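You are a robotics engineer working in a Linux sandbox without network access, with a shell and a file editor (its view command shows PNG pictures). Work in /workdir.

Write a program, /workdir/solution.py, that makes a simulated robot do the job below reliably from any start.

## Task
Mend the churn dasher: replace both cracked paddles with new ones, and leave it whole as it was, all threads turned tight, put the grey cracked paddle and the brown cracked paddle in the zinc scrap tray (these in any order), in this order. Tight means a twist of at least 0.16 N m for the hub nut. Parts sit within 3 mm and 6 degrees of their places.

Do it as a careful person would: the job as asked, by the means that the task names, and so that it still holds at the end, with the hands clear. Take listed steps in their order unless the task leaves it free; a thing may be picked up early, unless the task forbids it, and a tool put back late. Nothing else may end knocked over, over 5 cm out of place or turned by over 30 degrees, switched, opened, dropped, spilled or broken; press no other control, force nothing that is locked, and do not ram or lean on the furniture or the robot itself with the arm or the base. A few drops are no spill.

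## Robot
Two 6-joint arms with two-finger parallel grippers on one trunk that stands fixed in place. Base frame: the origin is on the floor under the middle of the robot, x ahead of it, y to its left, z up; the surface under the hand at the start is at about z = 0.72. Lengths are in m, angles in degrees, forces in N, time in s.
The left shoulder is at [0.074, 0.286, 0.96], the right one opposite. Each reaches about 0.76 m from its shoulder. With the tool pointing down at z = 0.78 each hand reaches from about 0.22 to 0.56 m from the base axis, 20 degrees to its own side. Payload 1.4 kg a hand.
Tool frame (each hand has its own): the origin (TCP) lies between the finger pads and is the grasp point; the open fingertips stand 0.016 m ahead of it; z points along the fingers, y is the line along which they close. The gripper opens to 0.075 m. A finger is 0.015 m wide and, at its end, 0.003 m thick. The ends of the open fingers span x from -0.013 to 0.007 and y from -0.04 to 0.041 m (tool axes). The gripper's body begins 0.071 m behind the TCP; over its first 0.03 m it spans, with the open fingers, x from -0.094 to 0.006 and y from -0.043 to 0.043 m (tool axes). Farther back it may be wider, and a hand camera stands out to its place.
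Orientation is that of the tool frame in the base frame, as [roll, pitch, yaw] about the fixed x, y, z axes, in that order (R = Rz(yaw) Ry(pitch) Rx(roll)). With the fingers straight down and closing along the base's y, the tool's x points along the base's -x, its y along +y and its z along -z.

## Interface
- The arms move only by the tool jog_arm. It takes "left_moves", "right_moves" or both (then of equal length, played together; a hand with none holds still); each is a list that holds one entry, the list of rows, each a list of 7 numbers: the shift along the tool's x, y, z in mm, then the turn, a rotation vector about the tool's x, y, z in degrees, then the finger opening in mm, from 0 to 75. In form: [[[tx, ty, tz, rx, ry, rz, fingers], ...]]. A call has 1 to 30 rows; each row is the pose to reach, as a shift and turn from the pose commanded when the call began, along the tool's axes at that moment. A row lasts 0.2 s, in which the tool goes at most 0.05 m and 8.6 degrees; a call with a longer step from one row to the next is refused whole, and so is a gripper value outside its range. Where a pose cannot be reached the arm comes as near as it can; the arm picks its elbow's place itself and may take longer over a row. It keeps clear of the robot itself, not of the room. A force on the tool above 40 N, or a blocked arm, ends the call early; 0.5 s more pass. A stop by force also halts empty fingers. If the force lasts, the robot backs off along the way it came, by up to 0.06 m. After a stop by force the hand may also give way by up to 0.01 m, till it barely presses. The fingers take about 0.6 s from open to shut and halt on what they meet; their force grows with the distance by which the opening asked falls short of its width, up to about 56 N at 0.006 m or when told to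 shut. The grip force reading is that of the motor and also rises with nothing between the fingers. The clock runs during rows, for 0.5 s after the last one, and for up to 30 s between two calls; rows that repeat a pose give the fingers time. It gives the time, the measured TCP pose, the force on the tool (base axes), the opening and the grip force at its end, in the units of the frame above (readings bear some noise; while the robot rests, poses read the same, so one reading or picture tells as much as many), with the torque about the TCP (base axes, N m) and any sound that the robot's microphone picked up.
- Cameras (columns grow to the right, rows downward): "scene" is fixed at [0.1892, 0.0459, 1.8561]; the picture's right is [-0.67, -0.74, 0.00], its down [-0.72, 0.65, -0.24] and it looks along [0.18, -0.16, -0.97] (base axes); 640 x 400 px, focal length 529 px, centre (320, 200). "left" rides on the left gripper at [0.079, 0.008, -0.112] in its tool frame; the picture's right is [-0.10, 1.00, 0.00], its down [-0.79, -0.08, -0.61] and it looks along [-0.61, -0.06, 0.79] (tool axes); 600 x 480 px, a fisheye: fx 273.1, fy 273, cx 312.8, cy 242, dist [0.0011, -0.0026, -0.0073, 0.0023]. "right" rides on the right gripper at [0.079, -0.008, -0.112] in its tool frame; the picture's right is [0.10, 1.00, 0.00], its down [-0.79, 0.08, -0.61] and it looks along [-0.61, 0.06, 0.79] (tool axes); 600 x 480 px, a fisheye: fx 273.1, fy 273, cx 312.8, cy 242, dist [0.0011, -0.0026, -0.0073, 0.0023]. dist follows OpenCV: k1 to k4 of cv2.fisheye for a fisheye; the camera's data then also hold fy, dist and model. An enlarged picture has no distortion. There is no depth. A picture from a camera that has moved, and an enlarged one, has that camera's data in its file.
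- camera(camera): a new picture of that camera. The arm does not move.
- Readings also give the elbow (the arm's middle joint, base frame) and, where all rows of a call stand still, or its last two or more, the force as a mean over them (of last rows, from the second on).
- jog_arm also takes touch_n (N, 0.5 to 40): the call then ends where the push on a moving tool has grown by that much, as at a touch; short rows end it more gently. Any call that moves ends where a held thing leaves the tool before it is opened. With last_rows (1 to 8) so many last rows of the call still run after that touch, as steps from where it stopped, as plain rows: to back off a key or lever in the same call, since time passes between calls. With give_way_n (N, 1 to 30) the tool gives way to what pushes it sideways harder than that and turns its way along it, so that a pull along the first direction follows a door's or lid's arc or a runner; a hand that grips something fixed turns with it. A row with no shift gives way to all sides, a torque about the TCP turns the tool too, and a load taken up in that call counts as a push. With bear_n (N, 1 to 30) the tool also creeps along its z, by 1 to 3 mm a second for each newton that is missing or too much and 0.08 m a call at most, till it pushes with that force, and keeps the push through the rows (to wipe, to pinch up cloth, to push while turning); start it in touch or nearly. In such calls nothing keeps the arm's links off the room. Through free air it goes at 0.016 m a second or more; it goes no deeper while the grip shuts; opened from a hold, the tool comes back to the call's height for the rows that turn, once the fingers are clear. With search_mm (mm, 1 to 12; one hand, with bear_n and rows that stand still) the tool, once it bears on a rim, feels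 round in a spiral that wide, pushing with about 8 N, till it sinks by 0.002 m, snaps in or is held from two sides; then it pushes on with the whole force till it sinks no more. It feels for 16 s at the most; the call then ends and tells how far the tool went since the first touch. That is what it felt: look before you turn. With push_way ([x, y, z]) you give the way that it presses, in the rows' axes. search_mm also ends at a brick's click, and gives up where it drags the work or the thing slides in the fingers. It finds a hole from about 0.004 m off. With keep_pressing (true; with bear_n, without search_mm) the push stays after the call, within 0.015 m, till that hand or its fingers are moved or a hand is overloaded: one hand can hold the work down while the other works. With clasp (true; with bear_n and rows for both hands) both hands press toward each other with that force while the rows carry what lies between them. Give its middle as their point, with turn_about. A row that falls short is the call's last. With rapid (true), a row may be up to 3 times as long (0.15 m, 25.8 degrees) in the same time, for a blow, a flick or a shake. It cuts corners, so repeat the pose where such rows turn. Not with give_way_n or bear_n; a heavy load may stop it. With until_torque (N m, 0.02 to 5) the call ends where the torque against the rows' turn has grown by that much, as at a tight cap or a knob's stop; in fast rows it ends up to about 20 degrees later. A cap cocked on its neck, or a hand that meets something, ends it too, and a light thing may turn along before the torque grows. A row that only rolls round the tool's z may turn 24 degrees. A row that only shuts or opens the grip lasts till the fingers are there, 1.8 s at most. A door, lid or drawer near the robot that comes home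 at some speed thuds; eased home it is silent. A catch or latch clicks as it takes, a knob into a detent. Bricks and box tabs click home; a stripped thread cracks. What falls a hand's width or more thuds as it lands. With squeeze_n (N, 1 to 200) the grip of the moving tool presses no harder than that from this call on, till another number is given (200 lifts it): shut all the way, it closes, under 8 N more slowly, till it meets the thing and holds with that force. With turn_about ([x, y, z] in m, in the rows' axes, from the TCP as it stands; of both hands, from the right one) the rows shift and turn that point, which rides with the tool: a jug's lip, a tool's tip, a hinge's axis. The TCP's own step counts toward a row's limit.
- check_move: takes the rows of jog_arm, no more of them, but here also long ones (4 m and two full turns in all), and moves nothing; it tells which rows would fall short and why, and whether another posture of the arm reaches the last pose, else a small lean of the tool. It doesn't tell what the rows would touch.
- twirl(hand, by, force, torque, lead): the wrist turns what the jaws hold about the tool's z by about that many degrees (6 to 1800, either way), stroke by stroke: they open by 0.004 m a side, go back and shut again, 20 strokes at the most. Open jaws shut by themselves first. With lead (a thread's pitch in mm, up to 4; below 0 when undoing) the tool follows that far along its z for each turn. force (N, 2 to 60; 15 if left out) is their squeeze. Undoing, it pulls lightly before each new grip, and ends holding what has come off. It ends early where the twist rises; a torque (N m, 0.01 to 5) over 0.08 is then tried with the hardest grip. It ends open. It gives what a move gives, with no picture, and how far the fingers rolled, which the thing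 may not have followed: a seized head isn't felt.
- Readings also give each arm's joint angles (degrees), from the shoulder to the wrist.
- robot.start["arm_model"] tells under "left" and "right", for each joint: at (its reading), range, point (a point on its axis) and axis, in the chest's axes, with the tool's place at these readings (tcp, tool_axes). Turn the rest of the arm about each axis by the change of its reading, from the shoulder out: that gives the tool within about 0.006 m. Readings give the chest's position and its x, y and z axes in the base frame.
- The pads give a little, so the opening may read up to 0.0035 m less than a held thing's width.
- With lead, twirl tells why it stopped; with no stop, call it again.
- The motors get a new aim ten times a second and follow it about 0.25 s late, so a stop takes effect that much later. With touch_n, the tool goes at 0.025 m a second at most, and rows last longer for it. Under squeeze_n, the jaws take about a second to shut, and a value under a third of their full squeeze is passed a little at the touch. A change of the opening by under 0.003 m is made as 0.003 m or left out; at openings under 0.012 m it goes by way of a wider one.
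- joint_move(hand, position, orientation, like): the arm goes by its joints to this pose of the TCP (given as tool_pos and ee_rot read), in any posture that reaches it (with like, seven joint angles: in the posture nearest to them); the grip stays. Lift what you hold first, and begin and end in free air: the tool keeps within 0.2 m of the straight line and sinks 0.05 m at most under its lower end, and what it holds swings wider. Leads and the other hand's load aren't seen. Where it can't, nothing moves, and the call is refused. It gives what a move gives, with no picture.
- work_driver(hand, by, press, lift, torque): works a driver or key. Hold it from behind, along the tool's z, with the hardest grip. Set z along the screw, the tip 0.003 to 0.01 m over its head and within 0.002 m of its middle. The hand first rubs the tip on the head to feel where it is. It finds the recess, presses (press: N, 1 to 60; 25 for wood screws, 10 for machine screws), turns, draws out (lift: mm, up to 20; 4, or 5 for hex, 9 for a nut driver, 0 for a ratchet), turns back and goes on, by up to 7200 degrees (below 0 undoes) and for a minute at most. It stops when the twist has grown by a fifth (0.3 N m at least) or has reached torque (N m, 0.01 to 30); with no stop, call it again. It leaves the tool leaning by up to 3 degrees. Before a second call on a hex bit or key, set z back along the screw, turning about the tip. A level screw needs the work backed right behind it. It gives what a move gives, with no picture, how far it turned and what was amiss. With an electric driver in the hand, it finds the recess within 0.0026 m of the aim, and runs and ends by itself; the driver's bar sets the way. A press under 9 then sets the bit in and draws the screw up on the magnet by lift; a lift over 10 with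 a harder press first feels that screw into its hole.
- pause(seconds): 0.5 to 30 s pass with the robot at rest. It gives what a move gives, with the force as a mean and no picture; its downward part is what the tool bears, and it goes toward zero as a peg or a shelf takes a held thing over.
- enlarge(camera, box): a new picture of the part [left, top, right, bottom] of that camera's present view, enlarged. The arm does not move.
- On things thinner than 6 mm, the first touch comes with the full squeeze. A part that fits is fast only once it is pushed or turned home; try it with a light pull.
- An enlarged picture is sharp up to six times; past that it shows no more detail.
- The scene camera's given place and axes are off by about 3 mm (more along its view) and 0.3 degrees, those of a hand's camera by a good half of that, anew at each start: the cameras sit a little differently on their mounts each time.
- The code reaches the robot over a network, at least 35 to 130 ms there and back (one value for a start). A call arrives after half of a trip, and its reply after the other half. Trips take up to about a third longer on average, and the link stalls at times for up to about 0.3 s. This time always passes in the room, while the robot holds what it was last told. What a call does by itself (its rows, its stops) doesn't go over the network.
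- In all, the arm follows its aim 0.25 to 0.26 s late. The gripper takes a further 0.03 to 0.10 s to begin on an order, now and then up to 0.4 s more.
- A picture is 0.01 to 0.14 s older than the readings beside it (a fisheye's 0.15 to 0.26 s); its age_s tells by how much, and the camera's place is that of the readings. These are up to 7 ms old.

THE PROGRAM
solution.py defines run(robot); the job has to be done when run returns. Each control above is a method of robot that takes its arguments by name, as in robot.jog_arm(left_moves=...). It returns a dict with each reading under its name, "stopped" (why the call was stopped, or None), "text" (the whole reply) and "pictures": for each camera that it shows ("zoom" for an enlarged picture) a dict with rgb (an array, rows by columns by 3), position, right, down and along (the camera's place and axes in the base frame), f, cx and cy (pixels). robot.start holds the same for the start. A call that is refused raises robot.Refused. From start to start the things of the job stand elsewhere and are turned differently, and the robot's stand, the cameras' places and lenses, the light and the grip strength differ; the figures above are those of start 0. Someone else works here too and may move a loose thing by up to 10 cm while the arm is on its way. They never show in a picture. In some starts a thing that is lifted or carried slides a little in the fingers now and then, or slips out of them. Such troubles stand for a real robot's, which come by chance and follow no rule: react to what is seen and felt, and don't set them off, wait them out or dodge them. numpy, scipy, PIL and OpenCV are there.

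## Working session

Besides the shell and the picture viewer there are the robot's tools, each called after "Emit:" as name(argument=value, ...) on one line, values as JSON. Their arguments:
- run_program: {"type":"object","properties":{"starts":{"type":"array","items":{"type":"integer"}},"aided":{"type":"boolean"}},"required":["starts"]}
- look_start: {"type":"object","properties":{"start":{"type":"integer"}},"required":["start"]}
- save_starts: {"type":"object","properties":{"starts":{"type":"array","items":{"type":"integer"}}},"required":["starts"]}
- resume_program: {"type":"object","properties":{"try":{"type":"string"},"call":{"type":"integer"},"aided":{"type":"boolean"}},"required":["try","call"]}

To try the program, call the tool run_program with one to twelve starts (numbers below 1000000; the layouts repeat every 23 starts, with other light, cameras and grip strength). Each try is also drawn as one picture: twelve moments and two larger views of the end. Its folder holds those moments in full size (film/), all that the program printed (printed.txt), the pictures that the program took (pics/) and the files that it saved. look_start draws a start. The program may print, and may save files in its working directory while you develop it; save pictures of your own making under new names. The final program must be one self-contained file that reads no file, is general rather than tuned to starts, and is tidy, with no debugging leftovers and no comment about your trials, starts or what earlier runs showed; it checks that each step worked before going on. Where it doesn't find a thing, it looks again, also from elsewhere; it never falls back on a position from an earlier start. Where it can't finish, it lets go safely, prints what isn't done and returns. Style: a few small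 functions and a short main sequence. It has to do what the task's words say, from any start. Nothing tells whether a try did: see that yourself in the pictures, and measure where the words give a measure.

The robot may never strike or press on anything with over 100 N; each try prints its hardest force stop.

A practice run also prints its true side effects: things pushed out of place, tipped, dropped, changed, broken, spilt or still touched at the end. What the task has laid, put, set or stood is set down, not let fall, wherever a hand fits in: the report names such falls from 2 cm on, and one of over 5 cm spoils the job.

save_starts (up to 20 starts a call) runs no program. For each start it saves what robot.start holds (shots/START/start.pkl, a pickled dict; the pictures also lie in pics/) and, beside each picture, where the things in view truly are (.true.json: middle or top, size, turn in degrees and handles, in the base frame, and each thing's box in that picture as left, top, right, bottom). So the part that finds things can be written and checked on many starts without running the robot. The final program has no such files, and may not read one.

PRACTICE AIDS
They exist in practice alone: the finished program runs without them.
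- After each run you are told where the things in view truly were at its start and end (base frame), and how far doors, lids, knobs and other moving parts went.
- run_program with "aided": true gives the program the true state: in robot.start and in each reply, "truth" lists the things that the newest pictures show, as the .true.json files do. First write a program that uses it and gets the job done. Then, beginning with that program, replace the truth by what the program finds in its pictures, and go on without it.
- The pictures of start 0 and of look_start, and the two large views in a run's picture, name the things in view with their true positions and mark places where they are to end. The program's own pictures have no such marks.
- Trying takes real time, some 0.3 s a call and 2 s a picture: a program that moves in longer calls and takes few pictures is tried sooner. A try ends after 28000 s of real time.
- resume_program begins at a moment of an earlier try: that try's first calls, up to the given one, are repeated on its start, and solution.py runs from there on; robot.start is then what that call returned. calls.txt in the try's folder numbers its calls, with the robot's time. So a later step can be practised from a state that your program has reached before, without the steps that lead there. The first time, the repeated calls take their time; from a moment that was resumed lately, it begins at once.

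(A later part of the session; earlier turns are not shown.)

```bash
cd /workdir/dev; cat p4_job.py
```

```text
# ---------------------------------------------------------------- the bench

SURE = 0.33


class Thing:
    """Something of a kind. Its place is relative to its base: another thing, a hand or None."""

    def __init__(self, name, kind, place=None, base=None):
        self.name, self.kind, self.place, self.base = name, kind, place, base
        self.anchor, self.grasp, self.lost = None, None, place is None

    @property
    def pose(self):
        return self.base.pose @ self.place if self.base else self.place

    def attach(self, base, pose):
        self.base, self.place, self.lost = base, inv(base.pose) @ pose if base else pose, False

    def balls(self, pose=np.eye(4), scale=1):
        """Points on its first box, as balls without a radius."""
        middle, half = self.kind.boxes[0]
        steps = np.linspace(-scale, scale, 5)
        points = np.array(list(product(steps, (-scale, scale), steps))) * half
        return np.c_[moved(pose @ middle, points), np.zeros(len(points))]


def heading(pose):
    return np.degrees(np.arctan2(pose[1, 0], pose[0, 0]))


def level(kind, pose):
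    """The nearest pose in which a thing of this kind rests on the table."""
    stance = kind.stances[np.argmax(kind.stances[:, 2, :3] @ pose[2, :3])]
    return shift(*pose[:2, 3], TABLE) @ turn("z", heading(pose @ inv(stance))) @ stance


def upright(pose, shifts, degrees):
    """The covariance of a pose that is unsure by this much along and about the base's axes."""
    return seen_from(inv(pose) @ shift(*pose[:3, 3]), spread(shifts, degrees))


def extent(shape, pose, reach):
    """Points that span a shape and the table around it."""
    around = grid((-reach, reach), (-reach, reach), 0) @ pose
    return moved(around, shape.marks[::5, 0]).reshape(-1, 3)


class Bench:
    """What stands on the table, and how to see it and to move among it."""

    def __init__(self, robot):
        self.robot, state = robot, dict(robot.start)
        self.arms = [Arm(robot, side, state) for side in ("right", "left")]
        self.hub, self.rest = Thing("dasher", HUB), Thing("paddle rest", REST)
        self.tray, self.nut = Thing("scrap tray", TRAY), Thing("hub nut", NUT, NUT_SEAT, self.hub)
        self.fitted = [Thing("paddle", PADDLE, slot, self.hub) for slot in HUB_SLOTS]
        self.new = [Thing("new paddle", PADDLE, slot, self.rest) for slot in REST_SLOTS]
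        self.things = [self.hub, self.tray, self.rest, self.nut, *self.fitted, *self.new]
        self.cracked, self.slots = [], []

    def parts(self, base):
        return [thing for thing in self.things if thing.base is base and not thing.lost]

    def others(self, *skip):
        return [thing for thing in self.things if thing not in skip and thing.base not in skip
                and not thing.lost and not getattr(thing.base, "lost", False)]

    def shape(self, thing):
        return join(thing.kind.shape, *[put(part.place, part.kind.shape) for part in self.parts(thing)])

    def cover(self, thing):
        return [put(other.pose, blank(other.kind.shape)) for other in self.others(thing)]

    def clearance(self, poses, balls, obstacles, table=True):
        """How far these balls stay from the obstacles and the robot's stand, for each pose."""
        points = moved(poses, balls[:, :3]).astype(np.float32)
        gaps = np.minimum(points[..., 2] - TABLE if table else 1, points[..., 0] - 0.13)
        for thing in obstacles:
            for pose, half in thing.kind.boxes:
                local = abs(moved(inv(thing.pose @ pose).astype(np.float32), points))
                outside = np.maximum(local[..., 0] - half[0], local[..., 1] - half[1])
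                gaps = np.minimum(gaps, np.maximum(outside, local[..., 2] - half[2]))
        return (gaps - balls[:, 3]).min(-1)

    def balls(self, arm, opening):
        return np.concatenate([hand_balls(opening)] + [part.balls(part.place) for part in self.parts(arm)])

    def withdraw(self, arms):
        for arm in arms:
            if not alike(arm.pose, arm.home, 0.04, 20):
                self.swing(arm, arm.home)

    def swing(self, arm, pose, opening=None):
        """Takes a hand to a pose on the lowest arc that keeps clear."""
        balls = self.balls(arm, max(opening or 0, 1000 * arm.reading("opening")))
        start, goal = arm.joints, arm.inverse(pose)
        parts = np.linspace(0, 1, 60)[:, None]
        lifts = np.arange(0, 45, 4)[:, None, None] * np.eye(6)[1]
        paths = start + (goal - start) * parts ** 2 * (3 - 2 * parts) - lifts * (1 - (2 * parts - 1) ** 4)
        gaps = self.clearance(arm.forward(paths), balls, self.others(arm))
        costs = ((1 - gaps / 0.035).clip(0) ** 3).sum(1) + 0.1 * np.arange(len(paths))
        if arm.sweep(paths[costs.argmin()], opening):
            raise Trouble(f"the {arm.side} arm met something")

    def travel(self, arm, pose, opening=None):
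        """Takes a hand to a pose, with the other arm out of the way."""
        if arm.margin(pose) < 0:
            raise Trouble(f"the {arm.side} arm cannot reach {pose[:3, 3].round(3)}")
        self.withdraw(other for other in self.arms if other is not arm)
        self.swing(arm, pose, opening)

    def overlook(self, arm, point, side=0):
        """Brings a hand's camera over a point, turned by `side` from the arm's own direction."""
        for back, lean in product((0, 0.05, 0.1, 0.2), (15, 25, 35, 50, 0)):
            pose = hand_pose(point, arm.bearing(point) + side, lean) @ shift(z=-back)
            if arm.margin(pose) > 7 and self.clearance(pose, self.balls(arm, 75), self.others(arm)) > 0.025:
                return self.travel(arm, pose, None if arm.holds else 75)
        raise Trouble(f"the {arm.side} hand cannot get a view of {point.round(3)}")

    def look(self, arm, thing, reach=0.02, turns=(0, -8, 8)):
        """Finds a thing near where it is thought to be; gives the view, or None if it is not there."""
        shape, pose, middle = self.shape(thing), thing.pose, shift(*thing.pose[:3, 3])
        view = arm.view(extent(shape, pose, reach), self.cover(thing))
        prior = seen_from(inv(pose) @ arm.pose, spread(0.0015, 0.7) if arm.sights else spread(0.004, 3.5))
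        prior += upright(pose, (reach / 2, reach / 2, 0.001), (0.5, 0.5, 5))
        fit = view.locate(shape, middle @ turn("z", turns) @ inv(middle) @ pose, prior, reach)
        if fit.score < SURE:
            return None
        seen = inv(view.pose) @ fit.pose
        if thing in (self.hub, self.rest) and fit.score > SURE + 0.1:
            if thing.anchor is None or len(arm.sights) > 2 and not alike(pose, fit.pose, 0.01, 5):
                thing.anchor = level(thing.kind, fit.pose)
            arm.calibrate(thing.anchor, seen, fit.covariance)
        view.pose = arm.pose @ arm.mount
        if thing.base is not self.hub:
            thing.attach(thing.base, view.pose @ seen)
        return view

    def gauge(self, arm, part, seat):
        """Measures how far a part stands above its seat on the hub."""
        shape, pose = part.kind.shape, self.hub.pose @ seat
        view = arm.view(np.r_[extent(shape, pose, 0), extent(shape, shift(z=0.02) @ pose, 0)], self.cover(part))
        prior = spread((0.0007, 0.0007, 0.015), 1)
        fit = best(view.fit(shape, start, pose, prior) for start in pose @ shift(z=np.arange(0, 0.02, 0.0027)))
        if fit.score < 0.25:
            part.lost = True
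            raise Trouble(f"the {part.name} is not on the dasher")
        height = (inv(pose) @ fit.pose)[2, 3]
        part.base, part.place = self.hub, shift(z=max(height, 0)) @ seat
        return height

    def inspect(self, arm, part):
        """Measures how a held part lies between the fingers."""
        view = arm.view(extent(part.kind.shape, part.pose, 0.005), [])
        prior = seen_from(inv(part.place), spread((0.003, 0.0015, 0.003), (1, 5, 1)))
        fit = view.locate(part.kind.shape, arm.pose @ turn("y", (0, -5, 5, -10, 10, -16, 16)) @ part.place, prior, 0.01)
        if fit.score > SURE:
            part.attach(arm, fit.pose)

    def from_above(self, points, cover):
        """An enlarged picture from the scene camera that shows these points."""
        lens = self.robot.start["pictures"]["scene"]
        rays = moved(inv(picture_pose(lens)), points)
        picture = enlarged(self.robot, "scene", rays[:, :2] / rays[:, 2:] * lens["f"] + (lens["cx"], lens["cy"]))
        return View(picture, picture_pose(picture), join(FINGER, *cover))

    def outlooks(self, thing):
        """Ever more ways to view the table, with the places in each where a lost thing may be."""
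        if not thing.kind.grasps:
            self.withdraw(self.arms)
            yield self.from_above, np.arange(0.25, 0.75, 0.11), np.arange(-0.55, 0.6, 0.11)
        last = thing.pose[:2, 3] if thing.place is not None else np.array([0.45, 0.0])
        spots = sorted(product((0.32, 0.52), (-0.4, -0.2, 0, 0.2, 0.4)), key=lambda spot: norm(spot - last))
        for (x, y), side in [(last, 0), (last, 50), (last, -50)] + [(spot, 0) for spot in spots]:
            arm = self.arms[int(y > 0)]
            self.overlook(arm, np.array([x, y, TABLE + 0.2]), side)
            yield arm.view, *np.add.outer((x, y), np.linspace(-0.16, 0.16, 5))

    def find(self, thing):
        """Searches the table for a thing, and checks the likeliest places in enlarged pictures."""
        kind, shape = thing.kind, self.shape(thing)
        half = 180 / sum(kind.twins[:, 2, 2] > 0)
        yaws = np.arange(-half, half, 10) + (0 if thing.place is None else heading(thing.pose))

        def settle(view, starts):
            fits = [view.fit(shape, start, start, upright(start, (0.01, 0.01, 0.003), (1.5, 1.5, 8))) for start in starts]
            gaps = [self.clearance(fit.pose, thing.balls(scale=0.7), self.others(thing), False) for fit in fits]
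            return sorted((fit for fit, gap in zip(fits, gaps) if gap > -0.004), key=lambda fit: -fit.score)

        for camera, xs, ys in self.outlooks(thing):
            places = shift(z=TABLE) @ grid(xs, ys, yaws, kind.stances)
            wide = camera(places[:, :3, 3], self.cover(thing))
            for guess in settle(wide, wide.search(shape, places, 0.55 * (xs[1] - xs[0]), 8))[:3]:
                close = camera(extent(shape, guess.pose, 0.02), self.cover(thing))
                turned = shift(z=TABLE) @ grid(*guess.pose[:2, 3], yaws, kind.stances)
                fits = settle(close, [guess.pose] + close.search(shape, turned, 0.025, 4))
                if fits and fits[0].score > SURE + 0.1:
                    thing.anchor = None
                    return thing.attach(None, level(kind, fits[0].pose))
        raise Trouble(f"the {thing.name} is nowhere to be seen")
```

```bash
cd /workdir/dev; cat p5_do.py
```

```text
# ---------------------------------------------------------------- planning grasps

Leg = namedtuple("Leg", "arm grasp twin goals worth last")


def rise(bench, part, base):
    """How far a part has to be raised to come free of a base."""
    return 0.11 if base is bench.hub and part.kind is PADDLE else 0.05 if base else 0.03


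def ease(bench, arm, part, grasp, poses, lift):
    """How comfortably a hand can take or leave a part at these poses: 0 not at all, 1 fully."""
    hands = poses @ grasp.pose
    result = (arm.margin(hands) - 7) / 15
    for way in (lambda hand: shift(z=lift) @ hand, lambda hand: hand @ BACK):
        some = result > 0
        result[some] = np.minimum(result[some], (arm.margin(way(hands[some])) - 5) / 10)
    balls, obstacles = hand_balls(grasp.opening), bench.others(part)
    for way, enough in ((np.eye(4), 0.008), (BACK, 0.02)):
        some = result > 0
        result[some] = np.minimum(result[some], bench.clearance(hands[some] @ way, balls, obstacles) / enough)
    return result.clip(0, 1) * (1 - grasp.cost)


def free_spots(bench, part, aside):
    """Poses on the table with room around them, and how good each is."""
    spots = shift(z=TABLE) @ grid(np.arange(0.27, 0.6, 0.035), np.arange(-0.455, 0.46, 0.035),
                                  np.arange(0, 360, 30), part.kind.stances)
    room = bench.clearance(spots, part.balls()[::2], bench.others(part), table=False)
    worth = ((room - 0.025) / 0.05).clip(0, 1)
    if aside:
        worth *= (0.3 + 2.5 * abs(spots[:, 1, 3])).clip(0, 1)
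    return spots[worth > 0], worth[worth > 0]


def plan(bench, part, base, goals, worth, aside=False):
    """The first leg of the way to one of the goals that takes the fewest grasps."""
    holds = list(product(bench.arms, part.kind.grasps))
    if part.base in bench.arms:
        firsts = [(part.base, part.grasp._replace(pose=inv(part.place)), np.eye(4), 1)]
    else:
        twins, lift = part.kind.twins, rise(bench, part, part.base)
        eases = [ease(bench, arm, part, grasp, part.pose @ twins, lift) for arm, grasp in holds]
        firsts = [(*hold, twins[each.argmax()], each.max()) for hold, each in zip(holds, eases) if each.any()]
    lift = rise(bench, part, base)
    for depth in range(4):
        values = [first * (ease(bench, arm, part, grasp, goals, lift) * worth).max(initial=0)
                  for arm, grasp, _, first in firsts]
        if max(values, default=0) > 0 and (depth or not aside):
            return Leg(*firsts[np.argmax(values)][:3], goals, worth, depth == 0)
        onward = [(ease(bench, arm, part, grasp, goals, lift) * worth).max(initial=0) for arm, grasp in holds]
        goals, worth = free_spots(bench, part, aside)
        lift = rise(bench, part, None)
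        worth = worth * np.max([value * ease(bench, arm, part, grasp, goals, lift)
                                for (arm, grasp), value in zip(holds, onward) if value > 0] or [0], axis=0)
        goals, worth = goals[worth > 0], worth[worth > 0]
    raise Trouble(f"no hand can move the {part.name} to its place")


def choose(bench, part, leg, base):
    """The goal that suits the way the part is held best, a near one before a far one."""
    grasp = leg.grasp._replace(pose=inv(part.place))
    values = ease(bench, leg.arm, part, grasp, leg.goals, rise(bench, part, base)) * leg.worth
    distances, angles = apart(part.pose, leg.goals)
    if values.max() <= 0:
        raise Trouble(f"the {part.name} is held the wrong way")
    return leg.goals[np.argmax(values / (1 + distances + angles / 900))]


# ---------------------------------------------------------------- moving parts

def confirm(bench, arm, thing):
    """Looks at a thing and at what carries it; whichever is not there counts as lost."""
    if thing.base and thing.base is not bench.tray:
        confirm(bench, arm, thing.base)
    if not bench.look(arm, thing, 0.005 if thing.base in (bench.hub, bench.rest) else 0.02):
        thing.lost = True
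        raise Trouble(f"the {thing.name} is not where it was")


def take(arm, part, pose, grasp):
    """Notes that a part is held: the fingers have centred it, but it may lie off within their plane."""
    slip = to_vector(inv(arm.pose) @ pose @ grasp.pose) * (1, 0, 1, 0, 1, 0)
    part.attach(arm, arm.pose @ to_pose(slip) @ inv(grasp.pose))
    part.grasp, arm.holds = grasp, arm.reading("opening")


def release(arm, part, base):
    part.attach(base, part.pose)
    arm.push(arm.pose)
    arm.fingers(part.grasp.opening)
    arm.back_off()


def pick(bench, part, leg):
    arm, grasp, base, before = leg.arm, leg.grasp, part.base, part.pose
    bench.travel(arm, before @ leg.twin @ grasp.pose @ BACK, grasp.opening)
    confirm(bench, arm, part)
    if not alike(before, part.pose, 0.012, 12):
        raise Trouble(f"the {part.name} has been moved")
    pose = part.pose @ leg.twin
    arm.move(pose @ grasp.pose @ shift(z=-0.025), tries=1)
    arm.move(pose @ grasp.pose)
    if abs(arm.fingers(0) - grasp.width) > 0.005:
        arm.fingers(grasp.opening)
        arm.back_off()
        raise Trouble(f"the fingers missed the {part.name}")
    take(arm, part, pose, grasp)
    if arm.push(shift(z=rise(bench, part, base)) @ arm.pose):
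        release(arm, part, base)
        raise Trouble(f"the {part.name} does not come free")
    bench.inspect(arm, part)


def set_down(bench, part, leg, base):
    """Puts a held part on the table or into the tray."""
    arm, goal = leg.arm, choose(bench, part, leg, base)
    bench.travel(arm, shift(z=rise(bench, part, base)) @ goal @ inv(part.place))
    bench.inspect(arm, part)
    if base:
        place = inv(base.pose) @ goal
        confirm(bench, arm, base)
        goal = level(base.kind, base.pose) @ place
    arm.move(shift(z=0.03 if base else 0.012) @ goal @ inv(part.place), tries=1)
    arm.push(shift(z=-0.007) @ goal @ inv(part.place), 0.04)
    release(arm, part, base)
    confirm(bench, arm, part)


def enter(arm, part, mouth, depth):
    """Presses a part lightly onto a mouth and feels round in widening rings till it has sunk in."""
    def sunk():
        return mouth[2, 3] - part.pose[2, 3]

    arm.move(shift(z=0.004) @ mouth @ inv(part.place), 0.03, 0.0015)
    arm.push(shift(z=-0.008) @ mouth @ inv(part.place), 0.03)
    for radius, count in (0.0012, 8), (0.0024, 14), (0.0038, 20):
        if sunk() < 0.004:
            arm.follow(arm.inverse(shift(*circle(radius, count).T, -0.007) @ mouth @ inv(part.place)))
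    if sunk() > 0.004:
        arm.push(shift(*(part.pose - mouth)[:2, 3], -depth - 0.007) @ mouth @ inv(part.place), 0.04)
    return sunk() > depth - 0.003


def mate(bench, part, leg):
    """Lowers a held part into its slot or onto the stud; tells whether it has gone home."""
    arm, hub = leg.arm, bench.hub
    seat = inv(hub.pose) @ choose(bench, part, leg, hub)
    mouth, home = (0.0903, 0) if part.kind is PADDLE else (STUD_TOP - HUB_TOP, THREAD)
    bench.travel(arm, hub.pose @ shift(z=mouth + 0.02) @ seat @ inv(part.place))
    confirm(bench, arm, hub)
    bench.inspect(arm, part)
    if not enter(arm, part, hub.pose @ shift(z=mouth) @ seat, min(mouth - home, 0.013)):
        arm.push(shift(z=0.025) @ arm.pose)
        raise Trouble(f"the {part.name} does not go in")
    for extra in 0.005, 0.012, 0.02:
        height = (inv(hub.pose) @ part.pose)[2, 3] - seat[2, 3] - home
        if height > 0.002:
            arm.push(shift(z=-height - extra) @ arm.pose, touch_n=10 + 600 * extra)
    release(arm, part, hub)
    part.place = shift(z=home) @ seat
    confirm(bench, arm, hub)
    return bench.gauge(arm, part, seat) < home + 0.002


def advance(bench, part, base, goals, worth=1, aside=False):
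    """Moves a part one grasp nearer to its goals; tells whether it has arrived, or stands aside."""
    leg = plan(bench, part, base, goals, worth, aside)
    if part.base not in bench.arms:
        pick(bench, part, leg)
    if leg.last and base is bench.hub:
        return mate(bench, part, leg)
    set_down(bench, part, leg, base if leg.last else None)
    return leg.last or aside


# ---------------------------------------------------------------- the nut

STROKE_PACE = (8, 8, 8, 8, 8, 22)


def stroke_path(bench):
    """The arm, grasp and poses for a long anticlockwise stroke on the nut, and what it gains."""
    seat = bench.hub.pose @ NUT_SEAT
    for lean, half, arm in product(range(12, 45, 6), range(90, 40, -5), bench.arms):
        yaws = arm.bearing(seat[:3, 3]) - heading(seat) + np.linspace(-half, half, 21)
        hands = seat @ turn("z", yaws) @ nut_grasp(lean)
        if arm.margin(shift(z=[[0], [0.02]]) @ hands).min() > 16:
            return arm, NUT.grasps[0]._replace(pose=nut_grasp(lean)), hands, half / 180 * NUT_PITCH
    raise Trouble("no hand can turn the nut")


def reach_nut(bench):
    """Brings open fingers around the nut in the middle of a stroke; gives the nut's height."""
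    arm, _, hands, _ = stroke_path(bench)
    bench.travel(arm, hands[10] @ shift(z=-0.045), 60)
    confirm(bench, arm, bench.hub)
    height = bench.gauge(arm, bench.nut, NUT_SEAT)
    hand = shift(z=height) @ stroke_path(bench)[2][10]
    arm.move(hand @ shift(z=-0.02), tries=1)
    arm.move(hand, tries=1)
    return height


def stroke(arm, hands, height, lift, **options):
    """Turns the open hand back to the first pose, grips the nut there and turns it through the others."""
    back = hands[abs(arm.inverse(hands)[:, 5] - arm.joints[5]).argmin()::-1]
    arch = 0.006 * np.sin(np.linspace(0, np.pi, len(back)))
    stopped = arm.sweep(arm.inverse(shift(z=height + arch) @ back), 60, STROKE_PACE)
    if not stopped:
        if apart(arm.pose, shift(z=height) @ hands[0])[0] > 0.004:
            arm.move(shift(z=height) @ hands[0], tries=1)
        start, heights = arm.pose[2, 3], height + lift * np.linspace(0, 2, len(hands)).clip(0, 1)
        stopped = arm.sweep(arm.inverse(shift(z=heights) @ hands), 27, STROKE_PACE, **options)
    if abs(arm.reading("opening") - 0.0305) > 0.002:
        arm.fingers(75)
        arm.back_off()
        raise Trouble("the fingers lost the nut")
    return arm.pose[2, 3] - start, stopped


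def unscrew(bench):
    """Undoes the nut and lifts it off the stud."""
    height = reach_nut(bench)
    arm, grasp, hands, gain = stroke_path(bench)
    for _ in range(int(1.6 * THREAD / gain)):
        risen, _ = stroke(arm, hands, height, 0.011 if height + 1.5 * gain > THREAD else gain)
        if risen > 0.0055:
            arm.fingers(0)
            take(arm, bench.nut, arm.pose @ inv(grasp.pose), grasp)
            arm.push(shift(z=0.035) @ hands[-1])
            return bench.inspect(arm, bench.nut)
        height = min(THREAD, height + gain)
    raise Trouble("the nut does not come off")


def tighten(bench):
    """Runs the nut down and tightens it, reading the twist against that of the free-running nut."""
    height, twists = reach_nut(bench), []
    arm, _, hands, gain = stroke_path(bench)
    while height > -0.0015 and not stroke(arm, hands[::-1], max(height, 0), -0.003, until_torque=0.25)[1]:
        height -= gain
        twists.append(arm.reading("ft_torque")[2])
    arm.fingers(60)
    arm.back_off()
    if reach_nut(bench) > 0.0012:
        return False
    arm.fingers(0)
    pose, axis, wanted = arm.pose, shift(*bench.hub.pose[:2, 3]), np.median(twists or [0.15]) + 0.36
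    for angle in range(8, 70, 4):
        if arm.reading("ft_torque")[2] < wanted:
            arm.push(axis @ turn("z", -angle) @ inv(axis) @ pose)
    tight = arm.reading("ft_torque")[2] >= wanted
    arm.fingers(60)
    arm.back_off()
    return tight


# ---------------------------------------------------------------- the steps

def study(bench, thing, sides):
    """Looks at the dasher or the rest from several sides, which calibrates the arm beside it."""
    arm, views = bench.arms[int(thing.pose[1, 3] > 0)], []
    top = moved(thing.pose, bench.shape(thing).marks[:, 0])[:, 2].max()
    for side in sides:
        bench.overlook(arm, np.r_[thing.pose[:2, 3], top + 0.05], side)
        view = bench.look(arm, thing, 0.03, (0, -7, 7))
        if not view:
            thing.lost = True
            raise Trouble(f"the {thing.name} is not where it was")
        views.append((view, thing.pose))
    return views


def top_colour(view, pose):
    """The colour of a paddle's top edge, on a log scale."""
    points = shift(np.linspace(-0.012, 0.028, 21), 0, 0.045)[:, :3, 3]
    x, y = view.pixels(moved(inv(view.pose) @ pose, points)).round().astype(int).clip(0, view.size - 1).T
    return np.median(view.image[y, x], axis=0)


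def pick_out_cracked(bench):
    """The grey paddle is the bluest of the four, the brown one the darkest and reddest."""
    red, green, blue = np.mean([[top_colour(view, hub @ paddle.place) for paddle in bench.fitted]
                                for view, hub in study(bench, bench.hub, (-55, 0, 55))], axis=0).T
    grey = np.argmax(blue - red)
    brown = next(k for k in np.argsort(green + 5 * (green - red)) if k != grey)
    bench.cracked, bench.slots = [bench.fitted[grey], bench.fitted[brown]], HUB_SLOTS[[grey, brown]]
    bench.fitted[grey].name, bench.fitted[brown].name = "grey paddle", "brown paddle"
    return True


def nut_goals(bench):
    return bench.hub.pose @ NUT_SEAT @ NUT.twins


def tray_goals(bench, paddle):
    """Poses for a paddle flat in the tray: best on the floor toward an end, else on the other paddle."""
    places = TRAY_FLOOR @ grid(np.linspace(-0.05, 0.05, 11), np.linspace(-0.024, 0.024, 7),
                               np.arange(0, 360, 15), PADDLE.stances[1:])
    goals, there = bench.tray.pose @ places, [part for part in bench.parts(bench.tray) if part is not paddle]
    walls = ((0.093, 0.068) - abs(moved(places, paddle.balls()[:, :3])[..., :2]).max(1)).min(1)
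    beside = bench.clearance(goals, paddle.balls(), there, table=False) > 0.005
    worth = ((walls - 0.004) / 0.008).clip(0, 1) * np.where(beside, 0.4 + abs(places[:, 0, 3]) / 0.08, 0.1)
    return (shift(z=0.013 * ~beside) @ goals)[worth > 0], worth[worth > 0]


def take_off_nut(bench):
    if bench.nut.base is bench.hub:
        unscrew(bench)
    return not bench.nut.base or advance(bench, bench.nut, bench.hub, nut_goals(bench), aside=True)


def take_out(bench, k):
    paddle = bench.cracked[k]
    return not paddle.base or advance(bench, paddle, bench.tray, *tray_goals(bench, paddle), aside=True)


def fit_new(bench, k):
    if bench.new[k].base is bench.rest and bench.rest.anchor is None:
        study(bench, bench.rest, (-45, 45))
    return advance(bench, bench.new[k], bench.hub, bench.hub.pose @ bench.slots[k:k + 1])


def screw_on_nut(bench):
    on_stud = bench.nut.base is bench.hub and bench.nut.place[2, 3] < HUB_TOP + THREAD + 0.002
    return (on_stud or advance(bench, bench.nut, bench.hub, nut_goals(bench))) and tighten(bench)


def lies_in_tray(bench, paddle):
    place = inv(bench.tray.pose) @ paddle.pose
    return paddle.base not in bench.arms and (abs(place[:3, 3]) < (0.07, 0.045, 0.032)).all()


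def scrap(bench, k):
    paddle = bench.cracked[k]
    if not lies_in_tray(bench, paddle):
        advance(bench, paddle, bench.tray, *tray_goals(bench, paddle))
    return lies_in_tray(bench, paddle)


def persist(bench, step, *args):
    """Repeats a step until it reports that it is done, finding again whatever gets lost."""
    reason = "its check keeps failing"
    for _ in range(12):
        try:
            for thing in bench.things:
                if thing.base in bench.arms and not thing.base.holds:
                    thing.attach(None, thing.pose)
                    thing.lost = True
                if thing.lost:
                    bench.find(thing)
            if step(bench, *args):
                return
        except (Trouble, bench.robot.Refused) as trouble:
            reason = trouble
    raise Trouble(reason)


def clear_away(bench):
    """Sets down whatever is still held and takes the hands out of the way."""
    for part in [part for arm in bench.arms if arm.holds for part in bench.parts(arm)]:
        set_down(bench, part, Leg(part.base, part.grasp, None, *free_spots(bench, part, False), False), None)
    bench.withdraw(bench.arms)
    return True


STEPS = [
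    ("find the cracked paddles", pick_out_cracked),
    ("take off the hub nut", take_off_nut),
    ("take out the grey paddle", take_out, 0),
    ("take out the brown paddle", take_out, 1),
    ("fit the first new paddle", fit_new, 0),
    ("fit the second new paddle", fit_new, 1),
    ("tighten the hub nut", screw_on_nut),
    ("put the brown paddle in the tray", scrap, 1),
    ("put the grey paddle in the tray", scrap, 0),
]


def run(robot):
    bench, steps = Bench(robot), list(STEPS)
    try:
        for arm in bench.arms:
            arm.go_home()
        while steps:
            persist(bench, *steps[0][1:])
            steps.pop(0)
        print("The dasher is mended and the cracked paddles lie in the tray.")
    except (Trouble, robot.Refused) as trouble:
        print(f"Stopped, as {trouble}. Not done:", "; ".join(step[0] for step in steps))
    try:
        clear_away(bench)
    except (Trouble, robot.Refused) as trouble:
        print(f"The hands may not be clear, as {trouble}.")
```

```bash
cd /workdir/dev; cat rec.py; echo ------; cat build.sh; echo ------; cat mock.py; echo ------; cat rp.py; echo -----; cat t26.py; cat rpall.sh lg.sh
```

```text
import pickle as _pk, traceback as _tb
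MAX_TROUBLES, MAX_TIME, STOP_AT = 8, 700, None
class _Abort(Exception): pass
def _strip(r):
    r = dict(r)
    if r.get('pictures'): r['pictures'] = {n: dict(p, rgb=p['rgb'].shape) for n, p in r['pictures'].items()}
    return r
class _Rec:
    def __init__(s, robot):
        s._r, s.start, s.Refused, s.log, s.t, s.troubles = robot, robot.start, robot.Refused, [('start', {}, _strip(robot.start))], 0, 0
    def __getattr__(s, name):
        def call(**k):
            if s.t > MAX_TIME or s.troubles > MAX_TROUBLES or (STOP_AT and len(s.log) > STOP_AT): raise _Abort()
            try: r = getattr(s._r, name)(**k)
            except s.Refused as e:
                s.log.append((name, k, str(e))); print('REFUSED', str(e)[:200]); s.troubles += 1; raise
            s.log.append((name, k, _strip(r))); s.t = r.get('time_s', s.t)
            return r
        return call
_run = run
def run(robot):
    rec = _Rec(robot)
    def note(self, *a):
        Exception.__init__(self, *a); rec.troubles += 1; print('!', len(rec.log), round(rec.t), *a)
    Trouble.__init__ = note
    try: _run(rec)
    except _Abort: print('aborted')
    except Exception: print(_tb.format_exc()[-600:])
    print('calls', len(rec.log), 't', rec.t)
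    _pk.dump(rec.log, open('rec.pkl', 'wb'))
------
#!/bin/sh
cd /workdir/dev; cat p1_geo.py p2_vis.py p3_arm.py p4_job.py p5_do.py "$@" > ../solution.py; python3 -m py_compile ../solution.py && echo built
------
# kinematic dry run: truth in place of vision, to test planning on all layouts
for _f in ('p1_geo','p2_vis','p3_arm','p4_job','p5_do'):
    exec(compile(open('/workdir/dev/%s.py'%_f).read().replace('points[..., 0] - 0.13','points[..., 0] - (0.13 if __import__("sys")._getframe(1).f_code.co_name!="jog_arm" else -1)'),_f+'.py','exec'))
import pickle,json,glob,sys,time,types
np.set_printoptions(precision=3,suppress=True,linewidth=170)
def fmt(T):
    e=Rotation.from_matrix(T[:3,:3]).as_euler('xyz',degrees=True); return '[%.0f %.0f %.0f|%.0f %.0f %.0f]'%(*T[:3,3]*1e3,*e)
V='-v' in sys.argv
class Robot:
    class Refused(Exception): pass
    def __init__(s,st):
        s.start=pickle.load(open(f'/workdir/shots/{st}/start.pkl','rb'));s.s={k:v for k,v in s.start.items() if k!='pictures'};s.t=0;s.calls=0;s.pics=0;s.minclear=1;s.minmargin=99;s.turns=THREAD;s.h=0
        T=[t for f in glob.glob(f'/workdir/shots/{st}/pics/*.true.json') for t in json.load(open(f))['things']];s.truth={}
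        for t in T:
            n={'hub nut':'dasher'}.get(t['name'],t['name'])
            if n in('dasher','scrap tray','paddle rest'): s.truth[n]=shift(*t.get('centre',t.get('top'))[:2],TABLE)@turn('z',t['yaw']+(90 if n=='paddle rest' else 0))
        if 'paddle rest' not in s.truth:
            P={tuple(t['centre']):t['yaw'] for t in T if t['name']=='paddle' and t['centre'][1]>0};s.truth['paddle rest']=shift(*np.mean(list(P),0)[:2],TABLE)@turn('z',list(P.values())[0])
    def set(s,h,T):
        s.s[h+'_tool_pos']=T[:3,3].tolist();s.s[h+'_ee_rot']=Rotation.from_matrix(T[:3,:3]).as_euler('xyz',degrees=True).tolist()
    def joint_move(s,hand,position,orientation):
        s.s[hand+'_tool_pos']=position;s.s[hand+'_ee_rot']=orientation;s.t+=3;return dict(s.s,stopped=None)
    def pause(s,seconds): s.t+=.6;return dict(s.s,stopped=None)
    def jog_arm(s,rapid=False,until_torque=None,touch_n=None,**k):
        h='left' if 'left_moves' in k else 'right';rows=k[h+'_moves'][0];a=[a for a in B.arms if a.side==h][0];assert 0<len(rows)<=30
        C=a.given_shoulder@tool_pose(a.command);P=np.array([C]+[C@to_pose(np.array(r[:6])*np.repeat([1e-3,np.pi/180],3)) for r in rows]);d,g=apart(P[:-1],P[1:]);f=3 if rapid else 1
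        assert d.max()<=.05*f and g.max()<=8.6*f,(d,g)
        J=a.inverse(P);Ef=a.shoulder@turn('z',J[:,0])@shift(.02)@turn('y',J[:,1])@shift(z=UPPER_ARM)@turn('y',J[:,2])
        s.link=min(getattr(s,'link',1),B.clearance(Ef,np.array([(0,0,z,.04) for z in (.1,.15,.2,.2522)]),B.others(a)).min())
        s.minmargin=min(s.minmargin,a.margin(P).min())
        if rapid and sys._getframe(4).f_code.co_name=='swing':
            c=B.clearance(P,B.balls(a,rows[-1][6] or 1000*s.s[h+'_opening']),B.others(a)).min()
            if c<s.minclear: s.minclear=c;s.where=sys._getframe(6).f_code.co_name
        op=rows[-1][6];stop=None;E=a.given_shoulder@tool_pose(a.command*0+J[-1]-(J[-1]-J[-2]).clip(-.01,.01)*0-LEAD[0]);s.s[h+'_ft_torque']=[0,0,.5 if op==0 and s.h==0 else .1]
        if op==27:
            op=30.5;dy=(a.inverse(P[-1])-a.inverse(P[0]))[5]
            s.h-=dy/360*NUT_PITCH
            if s.h<THREAD: E=shift(z=P[0][2,3]-E[2,3])@E
            if s.h<0: s.h=0;stop='torque'
            s.h=min(s.h,THREAD)
        elif op==0:
            fr=sys._getframe(1);op=1000*s.s[h+'_opening']
            while fr and 'grasp' not in fr.f_locals: fr=fr.f_back
            if fr and not a.holds: op=1000*fr.f_locals['grasp'].width
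            if fr and fr.f_code.co_name=='tighten': s.s[h+'_ft_torque']=[0,0,.5]
        s.s[h+'_opening']=op/1000;s.set(h,E);s.t+=.2*len(rows)+.62;s.calls+=1
        return dict(s.s,stopped=stop)
LEAD=[np.zeros(6)];_play=Arm.play
def follow(self,joints,opening=None,**o):
    return self.play(joints,opening,**o)
Arm.follow=follow
def find(self,thing):
    if thing.name in R.truth: thing.attach(None,R.truth[thing.name])
    else: raise Exception('lost '+thing.name)
def look(self,arm,thing,*a):
    R.pics+=1;R.t+=1;thing.anchor=1;return True
def inspect(*a): R.pics+=1
Bench.find,Bench.look,Bench.inspect=find,look,inspect
def gauge(bench,arm,part,seat):
    R.pics+=1;h=R.h if part.kind is NUT else 0;part.base,part.place=bench.hub,shift(z=h)@seat;return h
Bench.gauge=gauge
def pick_out_cracked(bench):
    study(bench,bench.hub,(-55,0,55));bench.cracked=sorted(sorted(bench.fitted,key=lambda p:p.pose[0,3])[:2],key=lambda p:p.pose[1,3]);bench.slots=np.array([p.place for p in bench.cracked])
    for p in bench.cracked: p.name='cracked'
    return True
STEPS[0]=('find',pick_out_cracked)
_init=Bench.__init__
def init(s,r):
    global B;_init(s,r);B=s
Bench.__init__=init
_adv,_choose,_T=advance,choose,Trouble.__init__
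def choose(bench,part,leg,base):
    g=_choose(bench,part,leg,base);v=ease(bench,leg.arm,part,leg.grasp._replace(pose=inv(part.place)),g[None],rise(bench,part,base))[0]
    R.legs+='%s%s%d%s '%(part.name[:2],leg.arm.side[0].upper(),min(9,v*10),'^' if base is bench.tray and g[2,3]>.735 else '')
    if V: print('   ',part.name,leg.arm.side,'w',leg.grasp.width,'lean %.0f'%np.degrees(np.arcsin((g@inv(part.place))[2,0])),fmt(g),leg.last,'ease %.2f'%v,leg.arm.inverse(g@inv(part.place)).round(0))
    return g
def tinit(s,*a): _T(s,*a);R.legs+='!(%s) '%a
Trouble.__init__=tinit
_print=print
def print(*a,**k):
    if not str(a[0]).startswith('The dasher'): _print(*a,**k)
if __name__=='__main__':
  for st in [int(a) for a in sys.argv[1:] if a.isdigit()] or range(23):
    R=Robot(st);R.legs='';t0=time.time()
    try: run(R);ok=''
    except Trouble as e: ok='FAIL'
    print(st,ok,'t %.0f calls %d pics %d cpu %.1f clear %.0f(%s) link %.0f margin %.0f'%(R.t,R.calls,R.pics,time.time()-t0,R.minclear*1e3,R.where,R.link*1e3,R.minmargin),R.legs[:260],flush=True)
------
# offline replay of a recorded try: python3 rp.py RUN [-dev] ; writes RUN/log.txt, RUN/ov/*.jpg
import sys,os,pickle,glob,time,copy
D='/workdir/runs/'+sys.argv[1].rstrip('/')
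src=''.join(open('/workdir/dev/%s.py'%f).read() for f in('p1_geo','p2_vis','p3_arm','p4_job','p5_do')) if '-dev' in sys.argv else open(D+'/solution.py').read()
src=src.split('\nimport pickle as _pk')[0]
exec(compile(src,'sol','exec'))
np.set_printoptions(precision=2,suppress=True,linewidth=200)
LOG=pickle.load(open(D+'/rec.pkl','rb'));OUT=open(D+'/log.txt','w');os.makedirs(D+'/ov',exist_ok=True)
def L(*a): print(*a,file=OUT,flush=True)
def fmt(T):
    e=Rotation.from_matrix(T[:3,:3]).as_euler('xyz',degrees=True); return '[%.1f %.1f %.1f|%.1f %.1f %.1f]'%(*T[:3,3]*1e3,*e)
def fv(T):
    v=to_vector(T); return '(%.1f %.1f %.1f|%.1f %.1f %.1f)'%(*v[:3]*1e3,*np.degrees(v[3:]))
def wd(A,B):
    return '(%.1f %.1f %.1f|%.1f %.1f %.1f)'%(*(B[:3,3]-A[:3,3])*1e3,*np.degrees(Rotation.from_matrix(B[:3,:3]@A[:3,:3].T).as_rotvec()))
PICS=dict(zip([i for i,l in enumerate(LOG) if l[0]=='enlarge' and not isinstance(l[2],str)],sorted(glob.glob(D+'/pics/*_zoom.png'))))
class End(Exception): pass
class Robot:
    class Refused(Exception): pass
    def __init__(s): s.i=0;s.start=s.load(0);s.truth=s.start.get('truth',[]);s.pic=None
    def load(s,i):
        r=copy.copy(LOG[i][2])
        if isinstance(r,str): raise s.Refused(r)
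        if r.get('pictures'): r['pictures']={n:dict(p,rgb=cv2.imread(PICS[i] if i else D+'/pics/000_%s.png'%n)[:,:,::-1].copy()) for n,p in r['pictures'].items()}
        return r
    def __getattr__(s,name):
        def call(**k):
            if s.i+1>=len(LOG) or LOG[s.i+1][0]!=name: raise End('end at %d of %d (%s)'%(s.i,len(LOG),name))
            s.i+=1;r=s.load(s.i);s.truth=r.get('truth',s.truth)
            if r.get('pictures'): s.pic=r['pictures'].get('zoom')
            return r
        return call
R=Robot()
def tru(thing,pose=None):
    P=thing.pose if pose is None else pose;c=(P@shift(z=.012 if thing.kind is NUT else .075 if thing.kind is HUB else .015 if thing.kind is TRAY else .0165 if thing.kind is REST else 0))[:3,3]
    key={id(NUT):'hub nut',id(HUB):'dasher hub',id(TRAY):'tray',id(REST):'rest',id(PADDLE):'paddle'}[id(thing.kind)]
    t=[t for t in R.truth if key in t['name'] and 'centre' in t and (key=='rest' or 'rest' not in t['name'])]
    if not t: return ''
    t=min(t,key=lambda t:norm(t['centre']-c));yaw=np.degrees(np.arctan2(P[1,0],P[0,0]))
    return 'TRUE-EST %s yaw %s/%.0f tilt %s/%.0f'%(((t['centre']-c)*1e3).round(0),t.get('yaw'),yaw,t.get('tilt'),np.degrees(np.arccos(P[2,2].clip(-1,1))))
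def draw(view,items,z=1.3):
    im=cv2.resize((255*(view.rgb[:,:,::-1]/255.)**.6).astype(np.uint8),None,fx=z,fy=z,interpolation=cv2.INTER_CUBIC)
    for (s,T),col in zip(items,[(0,255,0),(0,255,255),(255,0,255),(255,255,0)]*5):
        for a in view.project(view.marks(s,T)[0],T)[1]: cv2.circle(im,tuple(np.round(((a+.5)*z-.5)*8).astype(int)),7,col,-1,cv2.LINE_AA,3)
    return im
FITS=[];_fit=View.fit
def fit(self,shape,pose,exp,prior):
    f=_fit(self,shape,pose,exp,prior);FITS.append((R.i,self,self.pose.copy(),shape,pose,prior,f));return f
View.fit=fit
def flush(tag,thing=None):
    out=''
    for i in sorted({f[0] for f in FITS}):
        fs=[f for f in FITS if f[0]==i];_,v,vp,shape,start,prior,f=max(fs,key=lambda f:f[6].score-.004*f[6].surprise);keepp=v.pose;v.pose=vp
        im=draw(v,[(shape,f.pose)]);cv2.putText(im,'%d %s %.2f'%(i,tag,f.score),(5,22),0,.7,(0,255,255),2);cv2.imwrite(D+'/ov/%03d_%s.jpg'%(i,tag.replace(' ','_')),im)
        pickle.dump(dict(pic=PICS[i],f=v.focal,c=v.centre,pose=vp,cover=v.cover and tuple(v.cover),shape=tuple(shape),start=fs[0][4],prior=prior,fit=f.pose,score=f.score,truth=R.truth,kind=thing and thing.name),open(D+'/ov/%03d_%s.pkl'%(i,tag.replace(' ','_')),'wb'))
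        v.pose=keepp;out+=' #%d %s n%d d%s'%(i,np.array(sorted({round(x[6].score,2) for x in fs})[::-1][:3]),len(v.marks(shape,f.pose)[0]),wd(fs[0][4],f.pose))
    FITS.clear();return out
def wrap(name):
    g=getattr(Bench,name)
    def w(self,*a,**k):
        thing=[x for x in a if isinstance(x,Thing)][0];r='raised';t0=time.time()
        try: r=g(self,*a,**k);return r
        finally:
            dt=time.time()-t0
            L(' ',name.upper(),thing.name,flush(name+' '+thing.name,thing),'=> %.1f'%(r*1e3) if isinstance(r,float) else 'NONE' if name=='look' and r is None else 'raised' if r=='raised' else '',tru(thing) if thing.place is not None else '','cpu %.1f'%dt,
              'off %s mount %s'%(a[0].offsets.round(1),fv(inv(a[0].given_mount)@a[0].mount)) if name=='look' and (thing.kind is HUB or thing.kind is REST) else fmt(thing.pose) if name=='find' and thing.place is not None else '')
    setattr(Bench,name,w)
for n in('look','gauge','inspect','find'): wrap(n)
TGT=[None];_follow=Arm.follow
def follow(self,joints,*a,**k): TGT[0]=joints[-1];return _follow(self,joints,*a,**k)
Arm.follow=follow
JOG=[];_play=Arm.play
def play(self,aims,opening=None,**o):
    c0,r0=self.command,self.motors;who=[];f=sys._getframe(1)
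    while f.f_code.co_name not in('persist','run','<module>'): who.append(f.f_code.co_name);f=f.f_back
    try: return _play(self,aims,opening,**o)
    finally:
        s=self.state;JOG.append(dict(i=R.i,side=self.side,cmd=np.r_[c0[None],aims],q0=r0,q1=self.motors,F=self.reading('force'),M=self.reading('ft_torque'),who=who,stop=s['stopped'],holds=self.holds,opt=o))
        held=[t for t in B.things if t.base is self]
        L(R.i,'%.1f'%s['time_s'],self.side[0],'<'.join(w for w in who if w not in('w','play','push','follow','sweep','swing','advance'))[:34],len(aims),fmt(self.pose),'err',wd(self.forward(TGT[0]),self.pose),'q',self.motors[2:3].round(0),'F',self.reading('force').round(0),'Mz %.2f'%self.reading('ft_torque')[2],'op %.1f'%(1e3*self.reading('opening')),s['stopped'] or '',s.get('sound') or '',tru(held[0]) if held else tru(B.nut) if 'stroke' in who or 'tighten' in who else '')
Arm.play=play
_bi=Bench.__init__
def bi(s,r):
    global B;_bi(s,r);B=s
Bench.__init__=bi
def tinit(s,*a): Exception.__init__(s,*a);L('!!!',*a)
Trouble.__init__=tinit
_persist=persist
def persist(bench,step,*a):
    L('=====',step.__name__,*a,'at call',R.i);return _persist(bench,step,*a)
if __name__=='__main__':
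    try: run(R)
    except End as e: L(e)
    pickle.dump(JOG,open(D+'/jog.pkl','wb'))
-----
exec(open('t22.py').read().split('for st,c in')[0])
def draw(view,items,z=1.0):
    im=cv2.resize((255*(view.rgb[:,:,::-1]/255.)**.6).astype(np.uint8),None,fx=z,fy=z,interpolation=cv2.INTER_CUBIC)
    for (s,T),col in zip(items,[(0,255,0),(255,0,255),(0,255,255),(255,255,0)]*5):
        for a in view.project(view.marks(s,T),T)[1]: cv2.circle(im,tuple(np.round(((a+.5)*z-.5)*8).astype(int)),9,col,-1,cv2.LINE_AA,3)
    return im
D='/workdir/runs/011_start3/ov/';ims=[]
for n in sys.argv[1:]:
    f=glob.glob(D+n+'*.pkl')[0]
    d=pickle.load(open(f,'rb'));v=View(dict(rgb=cv2.imread(d['pic'])[:,:,::-1],f=d['f'],cx=d['c'][0]+.5,cy=d['c'][1]+.5),d['pose'],d['cover'] and Shape(*d['cover']));sh=Shape(*d['shape'])
    S0=pickle.load(open('/workdir/shots/3/start.pkl','rb'));a=Arm(types.SimpleNamespace(start=S0),'right',dict(S0));hand=v.pose@inv(a.mount);t0=time.time()
    if 'paddle' in f: sh=PADDLE.shape
    pr=seen_from(inv(d['start'])@hand,spread((.003,.0015,.003),(1,5,1))) if 'inspect' in f else seen_from(inv(d['start'])@hand,spread(.0015,.7))+upright(d['start'],(.01,.01,.001),(.5,.5,5));d['prior']=pr
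    if 'inspect' in f: fit=v.locate(sh,hand@turn('y',(0,-5,5,-10,10,-16,16))@inv(hand)@d['start'],d['prior'],.01)
    else:
        m=shift(*d['start'][:3,3]);fit=v.locate(sh,m@turn('z',(0,-8,8))@inv(m)@d['start'],d['prior'],.02)
    old=v.fit(sh,d['fit'],d['fit'],d['prior']);print(n,old.score,fit.score,v.size,v.focal)
    im=draw(v,[(sh,old.pose),(sh,fit.pose)]);k=640/max(im.shape);im=cv2.resize(im,None,fx=k,fy=k,interpolation=cv2.INTER_AREA);o=np.zeros((640,640,3),np.uint8);o[:im.shape[0],:im.shape[1]]=im;ims.append(o)
cv2.imwrite('/workdir/v/a.png',np.vstack([np.hstack(ims[i:i+3]) for i in range(0,len(ims),3)]))
#!/bin/sh
cd /workdir/runs; ls -d $1_start* | sed 's/$/\//' | OMP_NUM_THREADS=1 xargs -P2 -I{} python3 /workdir/dev/rp.py {} $2 > /dev/null
#!/bin/sh
# lg.sh RUN from to : log lines between call numbers
awk -v a=$2 -v b=$3 '{ if ($1 ~ /^[0-9]+$/) n=$1; if (n>=a && n<=b) print }' /workdir/runs/$1/log.txt | sed -e 's/ cpu [0-9.]*//' -e 's/ mount (.*//' -e 's/TRUE-EST/T-E/' -e 's/  */ /g' -e 's/stopped in row/STOP/' | cut -c1-${4:-215}
```

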